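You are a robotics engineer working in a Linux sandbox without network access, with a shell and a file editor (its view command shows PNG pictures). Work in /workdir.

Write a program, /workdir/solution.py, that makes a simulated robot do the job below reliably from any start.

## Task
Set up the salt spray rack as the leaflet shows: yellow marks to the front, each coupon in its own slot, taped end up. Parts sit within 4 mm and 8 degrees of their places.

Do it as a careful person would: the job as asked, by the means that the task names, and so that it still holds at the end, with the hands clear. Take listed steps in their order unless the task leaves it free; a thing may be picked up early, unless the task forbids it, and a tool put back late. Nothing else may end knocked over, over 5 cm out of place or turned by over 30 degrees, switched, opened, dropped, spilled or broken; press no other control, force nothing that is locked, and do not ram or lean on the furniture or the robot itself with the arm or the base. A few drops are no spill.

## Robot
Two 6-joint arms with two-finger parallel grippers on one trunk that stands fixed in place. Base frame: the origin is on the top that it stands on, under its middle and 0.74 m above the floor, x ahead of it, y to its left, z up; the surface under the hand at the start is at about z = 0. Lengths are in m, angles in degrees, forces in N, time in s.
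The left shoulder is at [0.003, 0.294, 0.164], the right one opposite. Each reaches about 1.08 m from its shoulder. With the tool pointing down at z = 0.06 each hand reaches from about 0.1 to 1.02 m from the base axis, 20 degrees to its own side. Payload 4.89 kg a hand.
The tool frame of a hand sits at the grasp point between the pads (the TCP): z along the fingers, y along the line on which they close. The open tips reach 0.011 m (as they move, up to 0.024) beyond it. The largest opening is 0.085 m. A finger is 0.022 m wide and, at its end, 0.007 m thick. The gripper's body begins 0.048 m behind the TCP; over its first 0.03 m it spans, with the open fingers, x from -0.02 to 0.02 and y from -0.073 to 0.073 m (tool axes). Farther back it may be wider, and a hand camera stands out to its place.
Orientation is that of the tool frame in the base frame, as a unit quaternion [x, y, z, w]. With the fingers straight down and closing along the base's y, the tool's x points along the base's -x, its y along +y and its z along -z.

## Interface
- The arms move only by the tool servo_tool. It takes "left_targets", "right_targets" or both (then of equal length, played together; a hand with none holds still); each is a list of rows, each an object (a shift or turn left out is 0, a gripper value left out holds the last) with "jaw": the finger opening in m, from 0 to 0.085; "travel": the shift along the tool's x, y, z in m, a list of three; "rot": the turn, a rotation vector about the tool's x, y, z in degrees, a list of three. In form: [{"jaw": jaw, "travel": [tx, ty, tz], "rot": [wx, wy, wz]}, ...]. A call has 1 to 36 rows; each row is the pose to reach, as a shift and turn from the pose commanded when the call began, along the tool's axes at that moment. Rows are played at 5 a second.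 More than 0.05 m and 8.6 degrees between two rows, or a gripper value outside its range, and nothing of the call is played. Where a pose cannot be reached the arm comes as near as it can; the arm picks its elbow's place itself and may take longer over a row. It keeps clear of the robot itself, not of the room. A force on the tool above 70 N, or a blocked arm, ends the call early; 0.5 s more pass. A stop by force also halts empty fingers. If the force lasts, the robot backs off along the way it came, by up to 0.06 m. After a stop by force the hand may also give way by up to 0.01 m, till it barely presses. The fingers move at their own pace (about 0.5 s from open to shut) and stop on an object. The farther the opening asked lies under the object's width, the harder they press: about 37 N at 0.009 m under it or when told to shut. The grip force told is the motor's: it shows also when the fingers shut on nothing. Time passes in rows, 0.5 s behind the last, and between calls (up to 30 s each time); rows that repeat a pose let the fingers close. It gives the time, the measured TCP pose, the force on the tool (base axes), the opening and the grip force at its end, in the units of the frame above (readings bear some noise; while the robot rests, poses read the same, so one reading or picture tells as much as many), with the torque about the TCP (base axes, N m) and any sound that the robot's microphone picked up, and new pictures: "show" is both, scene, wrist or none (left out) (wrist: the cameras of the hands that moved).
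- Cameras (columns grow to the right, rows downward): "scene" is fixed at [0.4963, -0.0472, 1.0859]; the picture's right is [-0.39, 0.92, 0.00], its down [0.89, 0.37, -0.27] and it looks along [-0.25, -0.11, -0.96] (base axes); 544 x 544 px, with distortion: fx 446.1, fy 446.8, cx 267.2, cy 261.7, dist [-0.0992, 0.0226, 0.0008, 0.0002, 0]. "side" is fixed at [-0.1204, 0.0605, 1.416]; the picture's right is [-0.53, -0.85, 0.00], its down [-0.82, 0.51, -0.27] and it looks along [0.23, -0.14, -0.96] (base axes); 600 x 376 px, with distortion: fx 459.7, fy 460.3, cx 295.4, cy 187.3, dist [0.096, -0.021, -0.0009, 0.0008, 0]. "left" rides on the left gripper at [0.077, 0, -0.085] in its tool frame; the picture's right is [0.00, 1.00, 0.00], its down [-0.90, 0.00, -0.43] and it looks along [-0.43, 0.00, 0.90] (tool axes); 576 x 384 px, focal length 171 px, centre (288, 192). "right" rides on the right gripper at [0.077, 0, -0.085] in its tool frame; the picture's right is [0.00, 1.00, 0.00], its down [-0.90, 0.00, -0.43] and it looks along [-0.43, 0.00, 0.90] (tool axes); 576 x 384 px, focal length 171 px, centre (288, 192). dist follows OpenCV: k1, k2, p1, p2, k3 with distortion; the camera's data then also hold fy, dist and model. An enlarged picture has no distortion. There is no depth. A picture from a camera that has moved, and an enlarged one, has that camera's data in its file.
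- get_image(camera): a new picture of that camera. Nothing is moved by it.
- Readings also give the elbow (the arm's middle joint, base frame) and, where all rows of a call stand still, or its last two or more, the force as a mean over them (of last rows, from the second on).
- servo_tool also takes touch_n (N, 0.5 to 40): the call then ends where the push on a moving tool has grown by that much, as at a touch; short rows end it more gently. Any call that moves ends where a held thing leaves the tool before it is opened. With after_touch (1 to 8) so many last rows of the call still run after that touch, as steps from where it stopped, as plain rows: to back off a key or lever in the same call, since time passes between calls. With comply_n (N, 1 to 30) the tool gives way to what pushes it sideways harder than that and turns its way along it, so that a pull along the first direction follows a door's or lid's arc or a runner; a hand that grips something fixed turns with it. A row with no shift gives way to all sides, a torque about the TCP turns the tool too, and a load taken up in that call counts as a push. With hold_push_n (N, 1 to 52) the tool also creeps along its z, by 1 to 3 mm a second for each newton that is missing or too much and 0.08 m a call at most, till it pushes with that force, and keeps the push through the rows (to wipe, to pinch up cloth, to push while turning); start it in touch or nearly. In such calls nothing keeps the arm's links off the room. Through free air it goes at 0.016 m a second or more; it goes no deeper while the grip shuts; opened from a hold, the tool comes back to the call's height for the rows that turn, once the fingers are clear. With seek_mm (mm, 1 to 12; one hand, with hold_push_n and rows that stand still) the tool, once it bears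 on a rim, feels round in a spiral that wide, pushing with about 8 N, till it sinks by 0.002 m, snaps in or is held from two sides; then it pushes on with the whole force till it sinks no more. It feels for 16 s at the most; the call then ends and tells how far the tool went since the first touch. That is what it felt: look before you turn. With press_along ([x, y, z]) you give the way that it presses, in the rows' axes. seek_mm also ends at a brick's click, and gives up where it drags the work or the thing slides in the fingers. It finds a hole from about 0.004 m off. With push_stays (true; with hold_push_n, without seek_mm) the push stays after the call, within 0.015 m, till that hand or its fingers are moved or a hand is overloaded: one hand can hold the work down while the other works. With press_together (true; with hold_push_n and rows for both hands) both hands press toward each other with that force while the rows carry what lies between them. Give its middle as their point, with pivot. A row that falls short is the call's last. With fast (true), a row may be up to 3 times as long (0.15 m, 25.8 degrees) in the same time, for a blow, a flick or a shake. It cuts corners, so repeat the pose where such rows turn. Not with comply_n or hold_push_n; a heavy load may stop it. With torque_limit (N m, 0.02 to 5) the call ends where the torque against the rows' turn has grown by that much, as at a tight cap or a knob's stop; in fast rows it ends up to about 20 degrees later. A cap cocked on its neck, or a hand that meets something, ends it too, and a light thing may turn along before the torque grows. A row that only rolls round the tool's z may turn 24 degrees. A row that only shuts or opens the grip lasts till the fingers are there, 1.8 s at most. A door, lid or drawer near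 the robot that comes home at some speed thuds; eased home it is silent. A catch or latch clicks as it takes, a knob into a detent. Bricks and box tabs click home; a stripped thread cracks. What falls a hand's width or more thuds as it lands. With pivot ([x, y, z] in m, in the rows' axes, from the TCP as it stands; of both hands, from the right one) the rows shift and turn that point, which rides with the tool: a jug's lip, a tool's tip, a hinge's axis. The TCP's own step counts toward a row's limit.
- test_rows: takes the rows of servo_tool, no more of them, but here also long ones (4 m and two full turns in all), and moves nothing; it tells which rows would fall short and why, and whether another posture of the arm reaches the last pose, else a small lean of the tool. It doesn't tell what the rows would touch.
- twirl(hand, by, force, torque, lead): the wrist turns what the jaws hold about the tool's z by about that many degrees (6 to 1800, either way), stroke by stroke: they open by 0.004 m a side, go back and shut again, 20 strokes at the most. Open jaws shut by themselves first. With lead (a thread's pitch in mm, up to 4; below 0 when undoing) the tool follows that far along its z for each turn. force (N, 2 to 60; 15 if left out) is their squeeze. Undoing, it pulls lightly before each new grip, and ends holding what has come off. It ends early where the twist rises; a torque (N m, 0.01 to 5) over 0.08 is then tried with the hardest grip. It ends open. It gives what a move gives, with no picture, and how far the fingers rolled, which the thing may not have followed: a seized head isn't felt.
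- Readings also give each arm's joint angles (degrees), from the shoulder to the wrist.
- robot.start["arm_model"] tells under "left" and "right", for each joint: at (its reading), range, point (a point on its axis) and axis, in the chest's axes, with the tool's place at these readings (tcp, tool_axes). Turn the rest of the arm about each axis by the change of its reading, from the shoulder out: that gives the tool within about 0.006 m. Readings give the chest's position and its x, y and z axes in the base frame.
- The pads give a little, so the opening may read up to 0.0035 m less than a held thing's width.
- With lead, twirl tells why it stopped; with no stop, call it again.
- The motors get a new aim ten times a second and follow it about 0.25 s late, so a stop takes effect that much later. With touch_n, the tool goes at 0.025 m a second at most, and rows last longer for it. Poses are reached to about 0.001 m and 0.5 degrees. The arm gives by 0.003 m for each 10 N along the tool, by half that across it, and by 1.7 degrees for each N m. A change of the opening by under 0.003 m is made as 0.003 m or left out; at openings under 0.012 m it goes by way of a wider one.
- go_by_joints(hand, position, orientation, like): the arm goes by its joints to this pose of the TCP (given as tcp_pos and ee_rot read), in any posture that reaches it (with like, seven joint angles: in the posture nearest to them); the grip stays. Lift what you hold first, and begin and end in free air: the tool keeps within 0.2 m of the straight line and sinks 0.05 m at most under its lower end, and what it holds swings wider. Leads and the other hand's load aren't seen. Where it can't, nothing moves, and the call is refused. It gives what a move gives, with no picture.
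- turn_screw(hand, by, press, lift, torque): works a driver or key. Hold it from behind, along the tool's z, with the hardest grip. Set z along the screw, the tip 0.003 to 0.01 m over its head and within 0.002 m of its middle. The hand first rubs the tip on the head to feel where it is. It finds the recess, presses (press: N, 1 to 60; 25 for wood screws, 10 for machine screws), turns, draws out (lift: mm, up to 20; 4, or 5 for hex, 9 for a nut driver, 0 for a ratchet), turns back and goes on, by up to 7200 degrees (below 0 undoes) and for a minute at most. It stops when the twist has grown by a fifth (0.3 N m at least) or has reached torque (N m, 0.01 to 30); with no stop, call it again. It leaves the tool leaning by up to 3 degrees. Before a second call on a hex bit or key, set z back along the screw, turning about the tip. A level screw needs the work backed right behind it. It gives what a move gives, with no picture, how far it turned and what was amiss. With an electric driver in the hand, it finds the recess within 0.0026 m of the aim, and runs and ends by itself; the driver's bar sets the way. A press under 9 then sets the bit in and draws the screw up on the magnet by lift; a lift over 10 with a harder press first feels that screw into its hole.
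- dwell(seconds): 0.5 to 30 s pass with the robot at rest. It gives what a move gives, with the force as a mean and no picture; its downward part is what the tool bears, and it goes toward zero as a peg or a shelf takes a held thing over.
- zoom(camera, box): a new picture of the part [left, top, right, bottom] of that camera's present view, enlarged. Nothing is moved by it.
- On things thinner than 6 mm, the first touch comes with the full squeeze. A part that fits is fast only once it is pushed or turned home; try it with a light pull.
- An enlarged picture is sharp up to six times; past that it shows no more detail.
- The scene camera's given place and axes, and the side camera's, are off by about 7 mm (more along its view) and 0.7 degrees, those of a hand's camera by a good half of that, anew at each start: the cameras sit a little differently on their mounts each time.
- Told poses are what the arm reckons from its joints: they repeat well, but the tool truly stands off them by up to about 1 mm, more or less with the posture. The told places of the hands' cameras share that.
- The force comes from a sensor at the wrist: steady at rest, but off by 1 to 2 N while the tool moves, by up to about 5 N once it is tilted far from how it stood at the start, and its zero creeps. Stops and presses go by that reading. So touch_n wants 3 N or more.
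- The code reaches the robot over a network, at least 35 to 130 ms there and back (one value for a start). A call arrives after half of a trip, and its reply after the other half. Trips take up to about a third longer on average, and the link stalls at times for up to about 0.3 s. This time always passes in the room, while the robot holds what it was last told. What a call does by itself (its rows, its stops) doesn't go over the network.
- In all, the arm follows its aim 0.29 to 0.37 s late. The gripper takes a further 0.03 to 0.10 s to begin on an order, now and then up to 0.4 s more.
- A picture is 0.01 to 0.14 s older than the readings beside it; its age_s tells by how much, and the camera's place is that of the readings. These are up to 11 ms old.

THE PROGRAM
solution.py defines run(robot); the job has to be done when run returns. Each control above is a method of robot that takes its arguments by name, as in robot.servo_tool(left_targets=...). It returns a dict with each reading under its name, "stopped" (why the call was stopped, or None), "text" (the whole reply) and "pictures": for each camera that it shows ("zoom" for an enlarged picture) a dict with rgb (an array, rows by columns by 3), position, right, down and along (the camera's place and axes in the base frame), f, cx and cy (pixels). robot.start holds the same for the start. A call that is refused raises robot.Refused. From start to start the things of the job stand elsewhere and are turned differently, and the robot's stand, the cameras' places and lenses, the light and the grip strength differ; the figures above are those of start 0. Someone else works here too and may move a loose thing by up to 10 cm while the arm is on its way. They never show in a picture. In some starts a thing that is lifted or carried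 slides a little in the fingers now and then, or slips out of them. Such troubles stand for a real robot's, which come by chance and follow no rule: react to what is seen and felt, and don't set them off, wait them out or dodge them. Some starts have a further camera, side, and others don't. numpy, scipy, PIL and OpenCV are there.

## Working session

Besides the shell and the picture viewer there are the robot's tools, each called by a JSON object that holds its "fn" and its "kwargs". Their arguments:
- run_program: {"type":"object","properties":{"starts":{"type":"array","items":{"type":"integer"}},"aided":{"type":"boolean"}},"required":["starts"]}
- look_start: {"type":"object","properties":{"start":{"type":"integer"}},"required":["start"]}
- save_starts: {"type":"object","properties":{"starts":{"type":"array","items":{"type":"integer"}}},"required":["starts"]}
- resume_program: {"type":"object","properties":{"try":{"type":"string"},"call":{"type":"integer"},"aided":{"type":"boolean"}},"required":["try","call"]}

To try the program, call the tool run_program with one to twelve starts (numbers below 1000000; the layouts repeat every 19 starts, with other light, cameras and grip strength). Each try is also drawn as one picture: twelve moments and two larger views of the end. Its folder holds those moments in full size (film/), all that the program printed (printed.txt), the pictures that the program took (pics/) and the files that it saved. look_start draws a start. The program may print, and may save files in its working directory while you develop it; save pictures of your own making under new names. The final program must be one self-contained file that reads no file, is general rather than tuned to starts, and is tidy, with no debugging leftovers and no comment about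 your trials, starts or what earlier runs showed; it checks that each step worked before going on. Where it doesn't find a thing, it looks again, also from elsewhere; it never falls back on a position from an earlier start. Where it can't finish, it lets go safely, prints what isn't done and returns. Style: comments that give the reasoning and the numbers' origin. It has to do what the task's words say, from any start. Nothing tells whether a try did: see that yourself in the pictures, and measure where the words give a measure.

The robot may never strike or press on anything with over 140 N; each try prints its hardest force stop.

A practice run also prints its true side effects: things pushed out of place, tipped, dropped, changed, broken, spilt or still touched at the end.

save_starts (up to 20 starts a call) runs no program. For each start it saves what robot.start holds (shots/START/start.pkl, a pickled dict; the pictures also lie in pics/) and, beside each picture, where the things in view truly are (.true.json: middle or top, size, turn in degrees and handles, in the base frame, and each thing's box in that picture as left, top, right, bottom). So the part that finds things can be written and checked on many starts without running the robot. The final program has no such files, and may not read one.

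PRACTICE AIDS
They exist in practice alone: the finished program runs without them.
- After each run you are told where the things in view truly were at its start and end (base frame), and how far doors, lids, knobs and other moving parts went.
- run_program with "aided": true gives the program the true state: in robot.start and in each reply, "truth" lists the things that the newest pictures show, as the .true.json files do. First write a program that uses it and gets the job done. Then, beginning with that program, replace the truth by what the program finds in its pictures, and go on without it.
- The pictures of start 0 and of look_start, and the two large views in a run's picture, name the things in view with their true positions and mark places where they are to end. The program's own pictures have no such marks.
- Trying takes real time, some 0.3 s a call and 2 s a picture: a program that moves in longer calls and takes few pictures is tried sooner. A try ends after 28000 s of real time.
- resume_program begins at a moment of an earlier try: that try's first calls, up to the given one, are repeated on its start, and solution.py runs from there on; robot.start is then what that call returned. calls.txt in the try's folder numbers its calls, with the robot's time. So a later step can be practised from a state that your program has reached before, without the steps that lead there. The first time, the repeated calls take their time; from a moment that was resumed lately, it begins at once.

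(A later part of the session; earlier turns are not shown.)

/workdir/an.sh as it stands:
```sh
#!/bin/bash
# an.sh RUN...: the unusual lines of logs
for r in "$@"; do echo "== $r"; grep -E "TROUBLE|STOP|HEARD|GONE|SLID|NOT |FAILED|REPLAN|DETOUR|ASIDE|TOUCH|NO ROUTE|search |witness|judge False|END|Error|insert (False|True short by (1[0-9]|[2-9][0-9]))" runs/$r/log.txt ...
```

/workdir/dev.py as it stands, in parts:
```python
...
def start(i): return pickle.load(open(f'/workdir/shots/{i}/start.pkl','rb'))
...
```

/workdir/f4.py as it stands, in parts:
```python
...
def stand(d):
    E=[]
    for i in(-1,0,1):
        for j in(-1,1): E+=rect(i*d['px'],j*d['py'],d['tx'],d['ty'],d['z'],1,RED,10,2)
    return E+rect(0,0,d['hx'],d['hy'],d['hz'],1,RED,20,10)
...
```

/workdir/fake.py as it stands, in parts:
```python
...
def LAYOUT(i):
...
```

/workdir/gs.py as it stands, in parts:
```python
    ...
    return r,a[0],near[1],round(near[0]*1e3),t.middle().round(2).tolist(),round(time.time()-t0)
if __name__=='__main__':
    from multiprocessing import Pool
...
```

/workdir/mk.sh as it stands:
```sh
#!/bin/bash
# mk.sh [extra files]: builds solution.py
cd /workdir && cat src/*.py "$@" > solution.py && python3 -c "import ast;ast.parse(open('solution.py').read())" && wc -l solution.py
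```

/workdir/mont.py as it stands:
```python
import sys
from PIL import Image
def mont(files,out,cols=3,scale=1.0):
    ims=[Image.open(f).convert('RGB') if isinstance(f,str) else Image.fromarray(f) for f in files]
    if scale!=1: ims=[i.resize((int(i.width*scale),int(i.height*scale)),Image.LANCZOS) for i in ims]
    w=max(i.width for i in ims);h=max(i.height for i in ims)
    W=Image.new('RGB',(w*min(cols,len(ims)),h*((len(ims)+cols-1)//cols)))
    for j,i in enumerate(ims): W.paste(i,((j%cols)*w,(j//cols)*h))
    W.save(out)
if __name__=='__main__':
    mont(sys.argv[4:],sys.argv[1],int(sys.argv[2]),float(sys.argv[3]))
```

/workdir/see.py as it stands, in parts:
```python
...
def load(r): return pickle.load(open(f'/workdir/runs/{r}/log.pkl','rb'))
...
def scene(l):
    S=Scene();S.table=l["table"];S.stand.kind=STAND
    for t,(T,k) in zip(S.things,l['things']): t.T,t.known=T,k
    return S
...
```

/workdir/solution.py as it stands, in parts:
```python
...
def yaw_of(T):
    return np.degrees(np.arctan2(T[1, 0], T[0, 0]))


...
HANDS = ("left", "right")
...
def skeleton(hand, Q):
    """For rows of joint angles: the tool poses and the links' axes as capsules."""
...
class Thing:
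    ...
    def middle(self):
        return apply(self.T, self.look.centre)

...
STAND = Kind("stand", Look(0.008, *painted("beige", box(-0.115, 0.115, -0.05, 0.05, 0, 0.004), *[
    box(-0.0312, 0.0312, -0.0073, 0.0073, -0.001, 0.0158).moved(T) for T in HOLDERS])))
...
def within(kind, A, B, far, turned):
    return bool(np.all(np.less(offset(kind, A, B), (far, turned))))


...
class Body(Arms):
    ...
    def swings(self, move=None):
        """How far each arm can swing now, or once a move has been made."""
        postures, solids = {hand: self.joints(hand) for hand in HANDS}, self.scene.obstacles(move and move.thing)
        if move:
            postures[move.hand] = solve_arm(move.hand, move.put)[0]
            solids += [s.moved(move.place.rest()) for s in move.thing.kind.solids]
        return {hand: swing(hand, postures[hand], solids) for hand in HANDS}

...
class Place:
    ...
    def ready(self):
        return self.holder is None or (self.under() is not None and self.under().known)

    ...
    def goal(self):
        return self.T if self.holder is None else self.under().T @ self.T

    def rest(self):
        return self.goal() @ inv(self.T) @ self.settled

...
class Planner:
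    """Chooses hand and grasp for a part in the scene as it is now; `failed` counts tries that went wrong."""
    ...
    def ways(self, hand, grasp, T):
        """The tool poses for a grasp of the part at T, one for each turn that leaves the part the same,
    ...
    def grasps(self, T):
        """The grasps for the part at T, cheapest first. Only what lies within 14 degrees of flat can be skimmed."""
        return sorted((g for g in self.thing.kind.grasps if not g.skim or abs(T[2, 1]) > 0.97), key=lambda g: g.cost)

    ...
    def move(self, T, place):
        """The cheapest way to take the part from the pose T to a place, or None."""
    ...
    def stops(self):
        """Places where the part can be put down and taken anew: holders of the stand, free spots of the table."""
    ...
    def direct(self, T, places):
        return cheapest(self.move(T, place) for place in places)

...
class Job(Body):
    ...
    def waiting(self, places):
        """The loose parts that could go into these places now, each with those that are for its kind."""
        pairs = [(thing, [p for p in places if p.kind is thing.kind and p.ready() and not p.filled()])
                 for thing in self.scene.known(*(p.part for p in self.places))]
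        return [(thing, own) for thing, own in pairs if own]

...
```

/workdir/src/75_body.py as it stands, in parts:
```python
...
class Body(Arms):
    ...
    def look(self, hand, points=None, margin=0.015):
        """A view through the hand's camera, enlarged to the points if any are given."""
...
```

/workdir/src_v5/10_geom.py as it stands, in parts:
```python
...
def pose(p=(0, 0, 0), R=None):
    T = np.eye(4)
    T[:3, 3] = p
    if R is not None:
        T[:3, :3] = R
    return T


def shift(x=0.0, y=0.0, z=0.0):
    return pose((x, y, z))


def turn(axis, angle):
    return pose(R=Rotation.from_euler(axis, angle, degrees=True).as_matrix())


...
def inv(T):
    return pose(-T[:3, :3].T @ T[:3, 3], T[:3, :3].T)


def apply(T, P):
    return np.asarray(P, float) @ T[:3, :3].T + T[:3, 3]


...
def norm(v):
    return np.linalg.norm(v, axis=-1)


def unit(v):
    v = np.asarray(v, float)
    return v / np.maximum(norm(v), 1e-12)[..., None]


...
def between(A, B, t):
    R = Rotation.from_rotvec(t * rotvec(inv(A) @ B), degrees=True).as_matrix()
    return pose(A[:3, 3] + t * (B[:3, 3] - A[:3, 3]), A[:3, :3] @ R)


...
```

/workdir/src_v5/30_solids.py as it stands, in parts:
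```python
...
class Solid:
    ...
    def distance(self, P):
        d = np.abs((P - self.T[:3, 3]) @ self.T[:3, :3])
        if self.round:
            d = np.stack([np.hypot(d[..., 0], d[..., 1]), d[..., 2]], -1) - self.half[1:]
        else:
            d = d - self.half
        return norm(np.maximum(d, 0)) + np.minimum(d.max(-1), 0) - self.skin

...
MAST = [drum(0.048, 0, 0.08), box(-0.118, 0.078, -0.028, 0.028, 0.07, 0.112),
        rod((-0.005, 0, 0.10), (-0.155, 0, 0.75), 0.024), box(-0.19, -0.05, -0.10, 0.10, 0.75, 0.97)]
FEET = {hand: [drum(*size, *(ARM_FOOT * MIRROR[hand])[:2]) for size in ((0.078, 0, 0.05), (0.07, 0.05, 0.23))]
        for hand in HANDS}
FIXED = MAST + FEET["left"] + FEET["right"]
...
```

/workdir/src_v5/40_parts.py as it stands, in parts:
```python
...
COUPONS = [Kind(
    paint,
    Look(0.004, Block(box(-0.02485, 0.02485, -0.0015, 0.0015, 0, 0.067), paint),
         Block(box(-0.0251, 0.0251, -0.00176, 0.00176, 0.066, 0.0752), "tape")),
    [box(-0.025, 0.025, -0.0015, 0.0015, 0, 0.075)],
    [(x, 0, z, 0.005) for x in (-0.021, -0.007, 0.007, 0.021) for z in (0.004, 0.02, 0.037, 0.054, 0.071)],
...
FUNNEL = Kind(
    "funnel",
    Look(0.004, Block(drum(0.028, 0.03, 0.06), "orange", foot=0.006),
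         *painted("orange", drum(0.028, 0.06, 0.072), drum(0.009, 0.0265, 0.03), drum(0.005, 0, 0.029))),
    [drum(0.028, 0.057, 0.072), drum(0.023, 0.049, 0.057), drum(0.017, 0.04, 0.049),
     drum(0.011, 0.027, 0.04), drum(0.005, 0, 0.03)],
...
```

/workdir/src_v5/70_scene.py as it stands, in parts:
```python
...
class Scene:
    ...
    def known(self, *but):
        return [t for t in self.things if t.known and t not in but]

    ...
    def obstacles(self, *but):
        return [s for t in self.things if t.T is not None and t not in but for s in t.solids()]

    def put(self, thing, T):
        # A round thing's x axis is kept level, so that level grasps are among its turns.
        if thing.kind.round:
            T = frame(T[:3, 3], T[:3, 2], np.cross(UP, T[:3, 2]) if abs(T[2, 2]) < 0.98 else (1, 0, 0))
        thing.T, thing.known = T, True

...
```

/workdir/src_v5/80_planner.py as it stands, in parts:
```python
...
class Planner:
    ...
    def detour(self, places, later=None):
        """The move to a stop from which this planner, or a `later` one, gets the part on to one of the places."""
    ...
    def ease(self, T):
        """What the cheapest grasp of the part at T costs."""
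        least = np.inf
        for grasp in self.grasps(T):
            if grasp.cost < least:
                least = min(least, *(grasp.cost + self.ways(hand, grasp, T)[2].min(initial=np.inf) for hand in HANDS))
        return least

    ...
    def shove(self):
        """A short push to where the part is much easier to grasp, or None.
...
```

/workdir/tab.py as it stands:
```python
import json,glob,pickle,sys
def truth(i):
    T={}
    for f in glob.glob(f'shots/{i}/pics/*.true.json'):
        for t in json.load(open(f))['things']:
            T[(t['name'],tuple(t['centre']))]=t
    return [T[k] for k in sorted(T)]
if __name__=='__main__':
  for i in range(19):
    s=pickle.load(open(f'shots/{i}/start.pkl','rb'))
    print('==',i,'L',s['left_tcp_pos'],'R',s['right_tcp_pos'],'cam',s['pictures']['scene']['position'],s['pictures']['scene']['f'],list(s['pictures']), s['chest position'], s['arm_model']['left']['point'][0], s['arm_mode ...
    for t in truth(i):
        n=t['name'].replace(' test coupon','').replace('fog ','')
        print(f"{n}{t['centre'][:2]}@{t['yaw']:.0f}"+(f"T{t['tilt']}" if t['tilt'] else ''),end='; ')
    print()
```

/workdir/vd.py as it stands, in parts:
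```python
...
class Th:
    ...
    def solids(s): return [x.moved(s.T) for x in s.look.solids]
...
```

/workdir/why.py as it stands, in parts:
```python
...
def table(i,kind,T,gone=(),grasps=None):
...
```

```bash
cd /workdir && export OMP_NUM_THREADS=1 && ./an.sh 024_start5702 | head -40; tail -30 runs/024_start5702/log.txt | cut -c1-170; ls runs/024_start5702 runs/024_start5702/film
```

```text
== 024_start5702
 89.9 drive -> NO ROUTE right [ 70.2 -7.8 81.7 56.9 94.4 -141.4] [104.9 -11.5 104.2 61.4 87.3 -35.8] [3s]
 98.0 drive -> NO ROUTE right [ -0.2 -19.9 70. 49.7 89.8 -141.6] [104.9 -11.5 104.2 61.4 87.3 -35.8] [3s]
 268.6 insert True short by 12.4 call 108
 277.0 post_witness -> True [0.42, 0.09, 0.17] 
 325.5 drive -> NO ROUTE right [ 59.8 -19.7 69.5 49.7 90. -120.9] [ 90. -20. 70. 50. 90. -120.9] [2s]
 325.5 drive -> NO ROUTE right [ 59.8 -19.7 69.5 49.7 90. -120.9] [ 60. -20. 70. 50. 90. -120.9] 
 539.4 post_witness -> True [0.22, 0.04, 0.27] 
 784.1 GONE ['funnel'] [129]
 784.1 refit -> funnel FAILED 0.00 [130] [455, -408, 36] tilt 0 yaw -1 ERR [-76.9 38.1 0. ] true tilt 180 yaw 91 
 784.1 pick -> REPLAN 
 784.1 search funnel call 453
 809.7 search -> True [532, -446, 35] tilt 180 yaw 0 ERR [ 0.1 0.3 -0.7] true tilt 180 yaw 91 [5s]
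 822.8 TROUBLE there is no funnel that can be taken
 836.6 search funnel call 474
 864.5 search -> True [532, -446, 35] tilt 180 yaw 0 ERR [-0.1 0.1 -0.5] true tilt 180 yaw 91 [5s]
 877.7 TROUBLE there is no funnel that can be taken
 892.2 search funnel call 495
 921.5 search -> True [532, -446, 35] tilt 180 yaw -0 ERR [ 0. 0.2 -0.7] true tilt 180 yaw 91 [5s]
 941.3 TROUBLE there is no funnel that can be taken
 955.0 search funnel call 518
 983.2 search -> True [532, -446, 35] tilt 180 yaw -0 ERR [-0.1 0.1 -0.8] true tilt 180 yaw 91 [4s]
 995.7 TROUBLE there is no funnel that can be taken
1009.1 search funnel call 539
1035.0 search -> True [532, -446, 35] tilt 180 yaw -0 ERR [ 0. 0.1 -0.7] true tilt 180 yaw 91 [4s]
1053.1 TROUBLE there is no funnel that can be taken
1065.6 search funnel call 561
1087.7 search -> True [532, -446, 35] tilt 180 yaw 0 ERR [ 0. 0.2 -0.9] true tilt 180 yaw 91 [4s]
1105.9 TROUBLE there is no funnel that can be taken
1118.6 search funnel call 582
1143.7 search -> True [532, -446, 36] tilt 180 yaw -0 ERR [-0. 0.3 -0.5] true tilt 180 yaw 91 [4s]
1158.2 TROUBLE there is no funnel that can be taken
1171.2 search funnel call 604
1192.4 search -> True [532, -446, 35] tilt 180 yaw -0 ERR [ 0. 0.3 -0.8] true tilt 180 yaw 91 [4s]
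1204.8 TROUBLE there is no funnel that can be taken
1217.9 search funnel call 624
1246.9 search -> True [532, -446, 35] tilt 180 yaw -0 ERR [ 0. 0.2 -0.9] true tilt 180 yaw 91 [4s]
1265.5 TROUBLE there is no funnel that can be taken
1279.3 search funnel call 647
1320.8 search -> True [532, -446, 35] tilt 180 yaw 0 ERR [ 0.1 0.1 -0.8] true tilt 180 yaw 91 [4s]
1406.9   find -> funnel True 0.61 [230, 231, 232] [532, -446, 35] tilt 180 yaw -0 ERR [-0.4 -0.1 -0.5] true tilt 180 yaw 91 
1406.9   inspect funnel
1426.2    find -> funnel True 0.52 [233, 234, 235] [532, -446, 35] tilt 180 yaw -0 ERR [ 0.   0.3 -0.7] true tilt 180 yaw 91 
1426.2    refit -> funnel ok 0.52 [233, 234, 235] [532, -446, 35] tilt 180 yaw -0 ERR [ 0.   0.3 -0.7] true tilt 180 yaw 91 
1426.2   inspect -> True [532, -446, 35] tilt 180 yaw -0 ERR [ 0.   0.3 -0.7] true tilt 180 yaw 91 [2s]
1426.2  search -> True [532, -446, 35] tilt 180 yaw -0 ERR [ 0.   0.3 -0.7] true tilt 180 yaw 91 [4s]
1426.2  detour -> funnel None 
1426.2  inspect funnel
1441.9   find -> funnel True 0.57 [236, 237, 238] [532, -446, 35] tilt 180 yaw -0 ERR [ 0.1  0.1 -0.8] true tilt 180 yaw 91 
1441.9   refit -> funnel ok 0.57 [236, 237, 238] [532, -446, 35] tilt 180 yaw -0 ERR [ 0.1  0.1 -0.8] true tilt 180 yaw 91 
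1441.9  inspect -> True [532, -446, 35] tilt 180 yaw -0 ERR [ 0.1  0.1 -0.8] true tilt 180 yaw 91 [2s]
1441.9  shove -> SHOVE funnel None [7s]
1441.9  TROUBLE there is no funnel that can be taken
1441.9  recover call 717
1455.5  search funnel call 719
1465.4   find -> funnel True 0.60 [239, 240, 241] [532, -446, 35] tilt 180 yaw 0 ERR [-0.3  0.3 -0.8] true tilt 180 yaw 91 
1465.4   inspect funnel
1478.4    find -> funnel True 0.52 [242, 243, 244] [532, -446, 36] tilt 180 yaw -0 ERR [-0.1  0.3 -0.5] true tilt 180 yaw 91 
1478.4    refit -> funnel ok 0.51 [242, 243, 244] [532, -446, 36] tilt 180 yaw -0 ERR [-0.1  0.3 -0.5] true tilt 180 yaw 91 
1478.4   inspect -> True [532, -446, 36] tilt 180 yaw -0 ERR [-0.1  0.3 -0.5] true tilt 180 yaw 91 
1478.4  search -> True [532, -446, 36] tilt 180 yaw -0 ERR [-0.1  0.3 -0.5] true tilt 180 yaw 91 [4s]
1478.4  detour -> funnel None 
1478.4  inspect funnel
1492.6   find -> funnel True 0.59 [245, 246, 247] [532, -446, 36] tilt 180 yaw -0 ERR [ 0.   0.1 -0.2] true tilt 180 yaw 91 
1492.6   refit -> funnel ok 0.59 [245, 246, 247] [532, -446, 36] tilt 180 yaw -0 ERR [ 0.   0.1 -0.2] true tilt 180 yaw 91 
1492.6  inspect -> True [532, -446, 36] tilt 180 yaw -0 ERR [ 0.   0.1 -0.2] true tilt 180 yaw 91 
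1492.6  shove -> SHOVE funnel None [7s]
1492.6  TROUBLE there is no funnel that can be taken
1492.6  recover call 738
1507.7  END calls 741 pics 248 cpu 328 real 2140
runs/024_start5702:
calls.txt
film
film.png
log.pkl
log.txt
pics
printed.txt
solution.py

runs/024_start5702/film:
00_0s.png
01_67s.png
02_110s.png
03_173s.png
04_256s.png
05_356s.png
06_495s.png
07_684s.png
08_941s.png
09_1106s.png
10_1301s.png
11_1508s.png
```

```bash
cd /workdir && export OMP_NUM_THREADS=1 && ./mk.sh devtail.py && cat > rp.py <<'E'
# rebuilds the job from a logged picture: rp.job(run, index)
import os,sys,pickle,time
from dev import *
os.environ['DEVLOG']='/tmp/x.txt';G={'__name__':'x'}
exec(open('solution.py').read(),G);globals().update({k:v for k,v in G.items() if k not in('start','truth','__name__')})
def job(r,i=-1):
    l=pickle.load(open(f'runs/{r}/log.pkl','rb'))[i]
    class R: pass
    R.start=start(0);j=G['_D']['job']=Job(R);s=j.scene;s.table=l['table'];s.stand.kind=STAND;j.locks=None
    for h in HANDS:
        T=skeleton(h,l['q'][h])[0][0];j.state[h+'_joint angles']=np.insert(l['q'][h],2,0);j.state[h+'_tcp_pos']=T[:3,3];j.state[h+'_ee_rot']=Rotation.from_matrix(T[:3,:3]).as_quat()
    for t,(T,k) in zip(s.things,l['things']): t.T,t.known=T,T is not None
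    for p in j.places:
        for t in s.parts:
            if t.kind is p.kind and p.ready() and within(t.kind,t.T,p.rest(),.004,7): p.part=t
    return j
E
cat > t1.py <<'E'
from rp import *
j=job('024_start5702');print(j.scene.table,j.swings())
for t in j.scene.things: print(t.name,t.middle().round(3),round(yaw_of(t.T)))
t,own=j.waiting(j.places)[0];P=Planner(j,t,j.failed)
for g in P.grasps(t.T):
    w=[len(P.ways(h,g,t.T)[0]) for h in HANDS]
    if sum(w): print(t.kind.grasps.index(g),round(g.cost,1),g.width,g.T[:3,2].round(2),w)
for s in P.stops():
    a=P.move(t.T,s);b=P.direct(s.goal(),own);print(s.T[:3,3].round(2),round(yaw_of(s.T)),a and (a.hand,round(a.cost,1)),b and (b.hand,round(b.cost,1)))
E
python3 t1.py
```

```text
2435 solution.py
[-0.1  0.7 -0.7  0.7] {'left': (np.float64(-279.0), np.float64(399.0)), 'right': (np.float64(-336.8), np.float64(341.2))}
leaflet [0.5 0.1 0.1] -95
base [0.3 0.  0. ] -101
stand [0.1 0.2 0. ] 90
rest [ 0.4 -0.3  0. ] 90
comb [ 0.3 -0.   0. ] -101
comb [0.3 0.  0. ] -101
funnel [ 0.5 -0.4  0. ] 0
funnel [ 0.3 -0.1  0.1] 0
collector [0.3 0.1 0.1] 0
collector [ 0.3 -0.1  0.1] 0
red [0.4 0.  0.1] -101
purple [ 0.3 -0.   0.1] -101
black [0.3 0.  0.1] -101
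nickel [ 0.3 -0.   0.1] -101
brass [0.3 0.1 0.1] -101
green [ 0.3 -0.   0.1] -101
24 8.0 0.01 [0.9 0.  0.5] [1, 5]
31 8.0 0.01 [-0.9  0.   0.5] [1, 5]
23 8.5 0.01 [0.7 0.  0.7] [2, 9]
32 8.5 0.01 [-0.7  0.   0.7] [3, 10]
22 9.0 0.01 [0.5 0.  0.9] [2, 11]
33 9.0 0.01 [-0.5  0.   0.9] [3, 12]
21 9.5 0.01 [0.3 0.  1. ] [0, 23]
34 9.5 0.01 [-0.3  0.   1. ] [0, 22]
35 10.0 0.01 [-0.  0.  1.] [0, 23]
[ 0.5 -0.4  0. ] 0 None ('right', np.float64(3.6))
[ 0.5 -0.4  0. ] 45 None ('right', np.float64(3.5))
[ 0.5 -0.4  0. ] 90 None ('right', np.float64(3.5))
[ 0.5 -0.5  0. ] 135 None ('right', np.float64(2.9))
[ 0.5 -0.5  0. ] 180 None ('right', np.float64(2.1))
[ 0.6 -0.5  0. ] -135 None ('right', np.float64(2.0))
[ 0.6 -0.4  0. ] -90 None ('left', np.float64(2.7))
[ 0.6 -0.4  0. ] -45 None ('right', np.float64(2.5))
[ 0.6 -0.6  0. ] 0 None None
[ 0.6 -0.6  0. ] 45 None None
[ 0.6 -0.6  0. ] 90 None None
[ 0.6 -0.6  0. ] 135 None ('right', np.float64(3.9))
[ 0.6 -0.6  0. ] 180 None ('right', np.float64(1.9))
[ 0.6 -0.6  0. ] -135 None ('right', np.float64(2.3))
[ 0.6 -0.6  0. ] -90 None ('right', np.float64(3.0))
[ 0.6 -0.6  0. ] -45 None ('right', np.float64(5.5))
[ 0.6 -0.3  0. ] 0 None ('right', np.float64(2.2))
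[ 0.6 -0.3  0. ] 45 None ('right', np.float64(3.7))
[ 0.6 -0.3  0. ] 90 None None
[ 0.6 -0.3  0. ] 135 None ('right', np.float64(3.7))
[ 0.6 -0.3  0. ] 180 None ('right', np.float64(3.3))
[ 0.6 -0.3  0. ] -135 None ('right', np.float64(2.1))
[ 0.6 -0.3  0. ] -90 None ('right', np.float64(2.2))
[ 0.6 -0.3  0. ] -45 None ('right', np.float64(2.1))
[ 0.4 -0.5  0. ] 0 None None
[ 0.4 -0.5  0. ] 45 None ('right', np.float64(5.4))
[ 0.4 -0.6  0. ] 90 None ('right', np.float64(3.2))
[ 0.4 -0.6  0. ] 135 None ('right', np.float64(2.2))
[ 0.4 -0.6  0. ] 180 None ('right', np.float64(2.0))
[ 0.5 -0.6  0. ] -135 None ('left', np.float64(2.7))
[ 0.5 -0.6  0. ] -90 None ('right', np.float64(3.6))
[ 0.5 -0.5  0. ] -45 None ('right', np.float64(4.2))
```

View /workdir/runs/024_start5702/film/11_1508s.png

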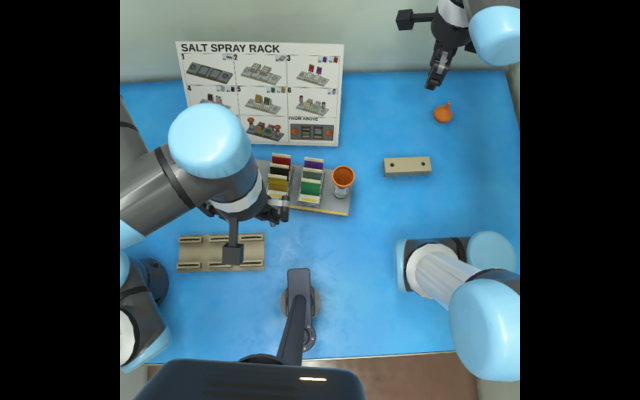

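```bash
cd /workdir && export OMP_NUM_THREADS=1 && which gcc cc g++; python3 -c "import numba" ; cat src/35_looks.py; cat > drop.py <<'E'
# a crude rigid-body drop, for statistics of how parts come to lie: drop.py n kind... -> drops.pkl
from gs import *
def cloud(kind):
    P=[]
    for s in kind.solids:
        h=s.half
        if s.round:
            for z in np.linspace(-h[2],h[2],max(2,int(h[2]/.003))):
                a=np.linspace(0,2*np.pi,36,endpoint=False);P+=list(apply(s.T,np.column_stack([h[0]*np.cos(a),h[0]*np.sin(a),z+0*a])))
        else:
            g=np.stack(np.meshgrid(*[np.linspace(-x,x,max(2,int(x/.0022))) for x in h]),-1).reshape(-1,3);g=g[(np.abs(np.abs(g)-h)<1e-9).any(1)];P+=list(apply(s.T,g))
    return np.array(P)
def fall(kind,T,v,w,solids,tab):
    P=cloud(kind);c=np.array([0,0,.05]) if kind is FUNNEL else kind.look.centre;P=P-c
    I=np.diag(np.sum(P*P)/len(P)-np.mean(P*P,0));Ii=np.linalg.inv(I);x=apply(T,c);R=T[:3,:3].copy();dt=4e-4;still=0
    def sd(X,S): return np.min([X[:,2],tab[1]-X[:,0],X[:,1]-tab[2],tab[3]-X[:,1]]+[s.distance(X) for s in S],0)
    D=np.vstack([np.zeros(3),1e-5*np.eye(3)])
    for i in range(5000):
        if i%10==0:
            S=[s for s in solids if s.distance(x)<.07];X=x+P@R.T;d=sd(X,S);m=.001+10*dt*(norm(v)+.05*norm(w)+.05);A=P[d<m];S=[s for s in S if s.distance(X).min()<m]
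        F=np.array([0,0,-9.81]);M=np.zeros(3)
        if len(A):
            r=A@R.T;d=sd(x+r,S);k=d<0
            if k.any():
                r=r[k];e=sd((x+r+D[:,None]).reshape(-1,3),S).reshape(4,-1);n=unit((e[1:]-e[0]).T);u=v+np.cross(w,r);un=np.sum(u*n,1);ut=u-un[:,None]*n
                fn=np.maximum(-2e5*e[0]-220*un,0)/k.sum();ft=-unit(ut)*np.minimum(.6*fn,300*norm(ut)/k.sum())[:,None];f=fn[:,None]*n+ft
                F=F+f.sum(0);M=np.cross(r,f).sum(0);w=w*(1-2*dt)
        v=v+F*dt;w=w+R@Ii@R.T@M*dt;x=x+v*dt;R=cv2.Rodrigues(w*dt)[0]@R
        still=still+1 if norm(v)<.004 and norm(w)<.15 else 0
        if still>150: break
    return pose(x-R@c,R)
def setup(n,name):
    rng=np.random.default_rng(n);i=100+n%400
    W,tab=fake.LAYOUT(i)
    class R: pass
    R.start=start(i%19);j=G['_D']['job']=Job(R);s=j.scene;s.table=tab;s.stand.kind=STAND;j.locks=None
    for nm,T in W: s.put([t for t in s.things if t.name==nm and not t.known][0],T)
    ks=[k for k,p in enumerate(j.places) if p.kind.name==name or name=='coupon' and p.kind in COUPONS];k=rng.choice(ks)
    for p in j.places[:k]:
        p.part=[t for t in s.known(*[q.part for q in j.places]) if t.kind is p.kind][0];s.put(p.part,p.rest())
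    p=j.places[k];t=[t for t in s.known(*[q.part for q in j.places]) if t.kind is p.kind][0]
    return j,t,p,rng
def dropped(a):
    j,t,p,rng=setup(*a);s=j.scene;sol=s.obstacles(t)+FIXED;u=rng.uniform()**1.5
    T=between(shift(z=.04)@t.T,shift(z=.04)@p.goal(),u);T=pose(rng.normal(0,.015,3)*(1,1,0))@T@turn('x',rng.normal(0,5))@turn('y',rng.normal(0,5));P=cloud(t.kind)
    while min(x.distance(apply(T,P)).min() for x in sol)<.012: T=shift(z=.01)@T
    return fall(t.kind,T,unit(p.goal()[:3,3]-t.T[:3,3])*rng.uniform(0,.12),rng.normal(0,1.5,3),sol,s.table)
if __name__=='__main__':
    from multiprocessing import Pool
    D=pickle.load(open('drops.pkl','rb')) if os.path.exists('drops.pkl') else {}
    for name in sys.argv[2:]:
        A=[(n,name) for n in range(int(sys.argv[1])) if (n,name) not in D];t0=time.time()
        with Pool(2) as p: D.update(zip(A,p.map(dropped,A,1)))
        pickle.dump(D,open('drops.pkl','wb'));print(name,time.time()-t0,flush=True)
E
timeout 500 python3 drop.py 12 coupon funnel collector comb; python3 - <<'E'
import pickle,numpy as np
for k,T in pickle.load(open('/workdir/drops.pkl','rb')).items(): print(k,(T[:3,3]*1e3).round(),T[2,:3].round(2))
E
```

```text
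# ------------------------------------------------------------------ how things look
class Block:
    """A painted convex piece of a thing: a box, or a cone about z with radii `foot` and `top`.

    A block without height is a mark on the one under it."""

    def __init__(self, solid, paint, foot=None):
        self.solid, self.paint = solid, paint
        x, y, z = solid.half
        if solid.round:
            a = np.radians(np.arange(0, 360, 6))
            top = x * np.column_stack([np.cos(a), np.sin(a)])
            low = top * (1 if foot is None else foot / x)
            self.solid = Solid(solid.T, (low[0, 0], low[0, 0], z), round_=True)
        else:
            low = top = np.array([(x, y), (-x, y), (-x, -y), (x, -y)])
        self.low, self.top = (apply(solid.T, np.insert(c, 2, h, 1)) for c, h in ((low, -z), (top, z)))
        self.axis, self.mark = solid.T[:3, 2], z == 0

    def edges(self):
        """Each edge's ends, the normals of its two faces, and whether it only shows in outline."""
        low, top = self.low, self.top
        low2, top2 = np.roll(low, -1, 0), np.roll(top, -1, 0)
        up = np.tile(self.axis, (len(top), 1))
        if self.mark:
            return [(top, top2, up, 0 * up, False)]
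        side = unit(np.cross(top2 - top, top - low))
        return [(top, top2, up, side, False), (low, low2, side, -up, False),
                (top, low, side, np.roll(side, 1, 0), self.solid.round)]

    def triangles(self):
        low, top = self.low, self.top
        low2, top2 = np.roll(low, -1, 0), np.roll(top, -1, 0)
        faces = [(top, top2, 0 * top + top.mean(0)), (low2, low, 0 * low + low.mean(0)),
                 (low, low2, top2), (low, top2, top)]
        return np.hstack(faces[:1] if self.mark else faces)


class Look:
    """Points on a thing's edges, `spacing` apart, and points spread over its faces."""

    def __init__(self, spacing, *blocks):
        self.blocks = blocks
        self.corners = np.vstack([(b.low, b.top)[i] for b in blocks for i in (0, 1)])
        self.centre = (self.corners.min(0) + self.corners.max(0)) / 2
        self.size = norm(self.corners - self.centre).max()
        rng = np.random.default_rng(0)
        rims, spots = [], []
        for i, block in enumerate(blocks):
            for A, B, N1, N2, smooth in block.edges():
                for j, (a, b, n1, n2) in enumerate(zip(A, B, N1, N2)):
                    n = norm(b - a) / spacing
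                    n = round(n) if n > 1 else int((j + 1) * n) - int(j * n)
                    rims += [(*(a + (k + 0.5) / n * (b - a)), *unit(b - a), *n1, *n2, smooth, i) for k in range(n)]
            a, b, c = block.triangles()
            N = np.cross(b - a, c - a) / 2
            area = norm(N).sum()
            # Small blocks get more than their share of points: they tell the most.
            n = int(70 * np.sqrt(area) / self.size) + 1
            t = np.searchsorted(np.cumsum(norm(N)), (np.arange(n) + 0.5) / n * area)
            P = np.einsum("nk,knx->nx", rng.dirichlet((1, 1, 1), n), [a[t], b[t], c[t]])
            bare = np.all([o.solid.distance(P) > (0.0015 if o.mark else -0.0002)
                           for o in blocks if o is not block] + [np.ones(n, bool)], 0)
            spots += [(*p, *normal, i) for p, normal in zip(P[bare], unit(N[t][bare]))]
        rims, spots = np.array(rims), rng.permutation(spots)
        paints = np.array([PAINT_NAMES.index(b.paint) for b in blocks])
        self.rim, self.tangent, self.normal1, self.normal2 = np.split(rims[:, :12], 4, 1)
        self.smooth, self.rim_paint = rims[:, 12] > 0, paints[rims[:, 13].astype(int)]
        self.spot, self.spot_normal = spots[:, :3], spots[:, 3:6]
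        self.spot_paint = paints[spots[:, 6].astype(int)]
        self.solids = [b.solid.moved(np.eye(4), -0.0001) for b in blocks if not b.mark]

    def outline(self, eye):
        """The edge points that face the eye, and which of them are creases between two faces in view."""
        ray = eye - self.rim
        first, second = np.sum(self.normal1 * ray, 1) > 0, np.sum(self.normal2 * ray, 1) > 0
        crease = first & second
        i = np.flatnonzero((first | second) & ~(crease & self.smooth))
        # The edges run anticlockwise round their first face.
        outward = np.where(first[:, None], np.cross(self.tangent, self.normal1), np.cross(self.normal2, self.tangent))
        return i, outward[i], crease[i]
coupon 4.755326986312866
funnel 3.656203508377075
collector 3.138573169708252
comb 2.218414545059204
(0, 'coupon') [336. 200.   2.] [-0.01  0.96  0.3 ]
(1, 'coupon') [329.  24.  45.] [-0. -1. -0.]
(2, 'coupon') [234. 129.   4.] [0.12 0.97 0.2 ]
(3, 'coupon') [392. 451.   5.] [-0.   -1.   -0.05]
(4, 'coupon') [346. 242.  10.] [ 0.27 -0.95  0.18]
(5, 'coupon') [232. 183.  20.] [ 0.75 -0.66 -0.  ]
(6, 'coupon') [291. 209.   2.] [ 0.01 -0.95  0.32]
(7, 'coupon') [194.  87.  47.] [ 0.66 -0.08  0.74]
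(8, 'coupon') [150. 234.  45.] [-0. -1.  0.]
(9, 'coupon') [229. 355.   1.] [-0.  1. -0.]
(10, 'coupon') [236. 251.   1.] [ 0.  1. -0.]
(11, 'coupon') [319. 213.   1.] [ 0.  1. -0.]
(0, 'funnel') [ 255. -347.    5.] [ 0.77 -0.52  0.37]
(1, 'funnel') [ 365. -119.    5.] [0.23 0.9  0.37]
(2, 'funnel') [ 493. -245.    5.] [-0.32  0.87  0.37]
(3, 'funnel') [114. -39.   5.] [-0.9  -0.23  0.37]
(4, 'funnel') [ 231. -100.    5.] [ 0.04 -0.93  0.37]
(5, 'funnel') [ 315. -145.    5.] [-0.77  0.52  0.37]
(6, 'funnel') [ 332. -354.    5.] [0.15 0.92 0.37]
(7, 'funnel') [  65. -152.    5.] [0.26 0.89 0.37]
(8, 'funnel') [123. 107.   5.] [-0.91 -0.16  0.37]
(9, 'funnel') [ 70. 191.   5.] [ 0.71 -0.59  0.37]
(10, 'funnel') [ 482. -243.    5.] [ 0.1  -0.92  0.37]
(11, 'funnel') [152. -71.   5.] [ 0.76 -0.53  0.37]
(0, 'collector') [ 236. -404.   16.] [0.41 0.91 0.  ]
(1, 'collector') [457. -98.  16.] [ 0.65 -0.76  0.  ]
(2, 'collector') [ 188. -364.   16.] [-0.58 -0.82  0.  ]
(3, 'collector') [ 304. -246.   -0.] [-0.  0.  1.]
(4, 'collector') [356. 100.  -0.] [-0. -0.  1.]
(5, 'collector') [ 303. -190.   -0.] [0. 0. 1.]
(6, 'collector') [  30. -439.  230.] [0. 0. 1.]
(7, 'collector') [235. -87.  16.] [-0.89  0.45  0.  ]
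(8, 'collector') [ 81. 142.  16.] [ 0.77 -0.64  0.  ]
(9, 'collector') [ 443. -130.   -0.] [-0.  0.  1.]
(10, 'collector') [  28. -152.   16.] [ 0.49 -0.87  0.  ]
(11, 'collector') [ 339. -262.   -0.] [-0.  0.  1.]
(0, 'comb') [284. 106.  -0.] [-0.  0.  1.]
(1, 'comb') [302. -47.  25.] [ 0.01 -0.    1.  ]
(2, 'comb') [ 343. -167.   -0.] [0. 0. 1.]
(3, 'comb') [ 489. -238.   -0.] [-0. -0.  1.]
(4, 'comb') [ 352. -257.   21.] [-0.31 -0.24  0.92]
(5, 'comb') [236. -68.  31.] [0.21 0.   0.98]
(6, 'comb') [247. -81.  17.] [ 0.25 -0.21  0.95]
(7, 'comb') [268.   9.  28.] [ 0.1  -0.29  0.95]
(8, 'comb') [187. 128.  25.] [-0.  0.  1.]
(9, 'comb') [101. -49.  -0.] [-0. -0.  1.]
(10, 'comb') [367.  94.  -0.] [-0. -0.  1.]
(11, 'comb') [194. -57.  14.] [-0.01  0.27  0.96]which: no gcc in (/usr/local/sbin:/usr/local/bin:/usr/sbin:/usr/bin:/sbin:/bin)
which: no cc in (/usr/local/sbin:/usr/local/bin:/usr/sbin:/usr/bin:/sbin:/bin)
which: no g++ in (/usr/local/sbin:/usr/local/bin:/usr/sbin:/usr/bin:/sbin:/bin)
Traceback (most recent call last):
  File "<string>", line 1, in <module>
    import numba
ModuleNotFoundError: No module named 'numba'
```

```bash
cd /workdir && export OMP_NUM_THREADS=1 && timeout 500 python3 drop.py 160 coupon && timeout 300 python3 drop.py 80 funnel collector comb; cat > ds.py <<'E'
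# how often a dropped part cannot be taken: ds.py n kind... | ds.py list n:kind ...
from drop import *
D=pickle.load(open('drops.pkl','rb'))
def world2(n,name):
    j,t,p,rng=setup(n,name);j.scene.put(t,D[n,name]);return j,t,[p]
def one(a):
    j,t,own=world2(*a);P=Planner(j,t,j.failed);t0=time.time()
    if t.middle()[2]>.2 or t.middle()[0]<j.scene.table[0]: return 'skip',a[0]
    m=P.direct(t.T,own) or P.detour(own)
    r='ok' if m else 'NONE'
    if not m and hasattr(P,'extract') and P.extract(): r='EXTRACT'
    if r=='NONE' and P.shove(): r='SHOVE'
    if m and m.cost>14: r='dear'
    X=apply(t.T,cloud(t.kind))
    near=[o.name for o in j.scene.known(t) if min(x.distance(X).min() for x in o.solids())<.001]+[n for n,S in(('mast',MAST),('foot',FEET['left']+FEET['right'])) if min(x.distance(X).min() for x in S)<.001]
    return r,a[0],near,'ease',round(P.ease(t.T),1),(t.middle()*1e3).round().astype(int).tolist(),t.T[2,:3].round(2).tolist(),round(time.time()-t0)
if __name__=='__main__':
    from multiprocessing import Pool
    if sys.argv[1]=='list': jobs=[('list',[(int(a.split(':')[0]),a.split(':')[1]) for a in sys.argv[2:]])]
    else: jobs=[(name,[(n,name) for n in range(int(sys.argv[1]))]) for name in sys.argv[2:]]
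    for name,A in jobs:
        with Pool(2) as p: R=p.map(one,A,1)
        print(name,Counter(r[0] for r in R));[print('  ',*r) for r in R if name=='list' or r[0] not in('ok','dear','skip')];sys.stdout.flush()
E
timeout 550 python3 ds.py 100 coupon
```

```text
coupon 41.23151779174805
funnel 25.011733055114746
collector 22.250951051712036
comb 13.563292264938354
coupon Counter({'ok': 61, 'NONE': 21, 'dear': 13, 'SHOVE': 5})
   NONE 5 ['base'] ease inf [269, 192, 20] [0.75, -0.66, -0.0] 1
   NONE 17 ['stand'] ease 10.0 [422, 385, 15] [0.31, 0.94, -0.16] 3
   NONE 18 ['base'] ease 11.2 [224, 266, 29] [0.14, -0.94, -0.31] 1
   NONE 20 ['stand'] ease inf [381, 310, 14] [-0.48, -0.88, -0.01] 0
   NONE 22 ['stand'] ease 8.8 [328, 398, 18] [-0.04, -0.91, -0.42] 2
   NONE 25 ['stand', 'green'] ease inf [387, 255, 23] [0.7, -0.71, -0.03] 0
   NONE 36 ['stand'] ease 8.7 [373, 363, 17] [0.3, -0.93, -0.21] 3
   NONE 40 ['base', 'collector'] ease inf [167, 21, 14] [0.22, -0.96, -0.19] 1
   NONE 43 ['stand'] ease inf [312, 367, 17] [-0.07, -0.96, -0.27] 1
   NONE 44 ['stand'] ease inf [273, 221, 11] [-0.39, 0.92, -0.0] 7
   NONE 47 ['base', 'comb'] ease 10.3 [315, 150, 30] [0.0, -0.63, -0.78] 1
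   NONE 50 ['base', 'comb', 'comb'] ease inf [264, 126, 23] [-0.87, -0.5, 0.0] 2
   NONE 51 ['stand'] ease inf [360, 360, 16] [-0.44, 0.9, 0.0] 2
   NONE 53 ['stand', 'green'] ease inf [372, 268, 14] [-0.45, -0.89, 0.03] 3
   SHOVE 54 ['base', 'stand'] ease inf [274, 162, 12] [-0.2, -0.97, -0.16] 2
   NONE 56 ['stand'] ease inf [357, 484, 19] [0.18, 0.95, -0.25] 0
   NONE 57 ['purple'] ease inf [340, 258, 18] [-0.69, 0.72, 0.0] 7
   NONE 65 ['stand'] ease 7.8 [407, 426, 11] [-0.0, -0.97, -0.26] 4
   SHOVE 68 ['base', 'comb'] ease 9.4 [336, 94, 40] [-0.12, -0.95, -0.3] 2
   SHOVE 76 ['comb', 'purple'] ease 7.8 [371, -73, 73] [0.0, -0.67, 0.74] 6
   SHOVE 78 ['base'] ease inf [339, 81, 31] [0.1, 0.97, -0.24] 1
   NONE 79 ['stand', 'black'] ease inf [369, 333, 12] [-0.44, -0.9, -0.0] 4
   NONE 81 ['stand'] ease 10.6 [447, 395, 19] [-0.2, -0.92, -0.33] 1
   NONE 82 ['base', 'comb'] ease inf [241, 21, 35] [-0.13, -0.92, -0.36] 1
   SHOVE 84 ['comb', 'comb', 'purple', 'black'] ease inf [246, 100, 57] [-0.71, -0.63, 0.31] 2
   NONE 86 ['stand'] ease 9.5 [237, 331, 16] [-0.08, 0.94, -0.34] 1
```

```bash
cd /workdir && for r in runs/01[4-9]_* runs/02*; do [ -f $r/log.txt ] && ! grep -q "def inject" $r/solution.py && echo "$(basename $r) $(grep -c ' pick ' $r/log.txt) $(grep -o 'the [a-z]* has slipped out' $r/log.txt | awk '{print $2}' | tr '\n' ' ') | $(grep -c 'held .*SLID' $r/log.txt) slid | $(grep -o "GONE \[[^]]*\]" $r/log.txt | cut -c6- | tr '\n' ' ')"; done | column -c 200
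```

```text
bash: column: command not found
```

```bash
cd /workdir && for r in runs/01[4-9]_* runs/02*; do [ -f $r/log.txt ] && ! grep -q "def inject" $r/solution.py && echo "$(basename $r | sed s/start//) p$(grep -c ' pick .* cost' $r/log.txt) $(grep -o 'the [a-z]* has slipped out' $r/log.txt | awk '{print $2}' | tr '\n' ' ')|$(grep -c 'held .*SLID' $r/log.txt)|$(grep -o "GONE \[[^]]*\]" $r/log.txt | cut -c6- | tr -d "'[]" | tr '\n' ' ')"; done | paste - - -
```

```text
014_7 p1 comb comb |2|	015_7 p1 |0|	016_14 p14 |7|rest funnel 
016_16 p13 |0|rest rest rest 	016_17 p10 |22|	016_2 p8 |7|comb, comb leaflet, comb comb 
016_6 p13 |3|comb leaflet 	016_9 p15 |0|leaflet 	017_14 p12 |0|
017_16 p12 |0|	017_17 p14 |2|funnel comb 	017_2 p12 |0|
017_6 p12 |2|	017_9 p13 |0|	018_1 p13 |0|leaflet 
018_10 p12 |3|	018_11 p13 |12|base comb comb 	018_13 p13 funnel |1|
018_15 p12 |1|	018_18 p13 |1|	018_3 p12 |0|
018_4 p12 |0|	018_5 p12 |1|funnel 	018_7 p13 |1|rest base 
018_9 p14 |0|	019_19 p12 |0|nickel 	019_26 p12 |0|
019_27 p14 funnel funnel |1|	019_28 p18 |0|nickel nickel nickel nickel nickel nickel nickel 	019_30 p14 comb |1|funnel 
019_31 p12 |0|	020_19 p12 |0|comb 	020_21 p12 |0|
020_28 p12 |0|	020_33 p12 |0|	020_35 p12 |0|
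020_36 p13 |4|comb funnel 	023_1000 p12 |0|	023_123456 p12 |2|
023_1902 p14 |0|funnel 	023_2345 p13 |0|	023_250001 p15 green funnel |2|
023_31337 p12 |2|	023_777001 p12 |0|	023_77777 p12 |0|
023_888888 p13 |0|funnel 	023_9999 p12 |2|	024_3800 p12 |2|
024_3801 p12 |0|	024_3803 p13 |0|funnel 	024_3804 p12 |1|
024_3807 p14 |0|funnel 	024_3809 p4 purple |0|	024_3814 p12 |0|
024_3816 p12 |2|	024_3817 p10 |3|brass black black 	024_5702 p12 |0|funnel 
```

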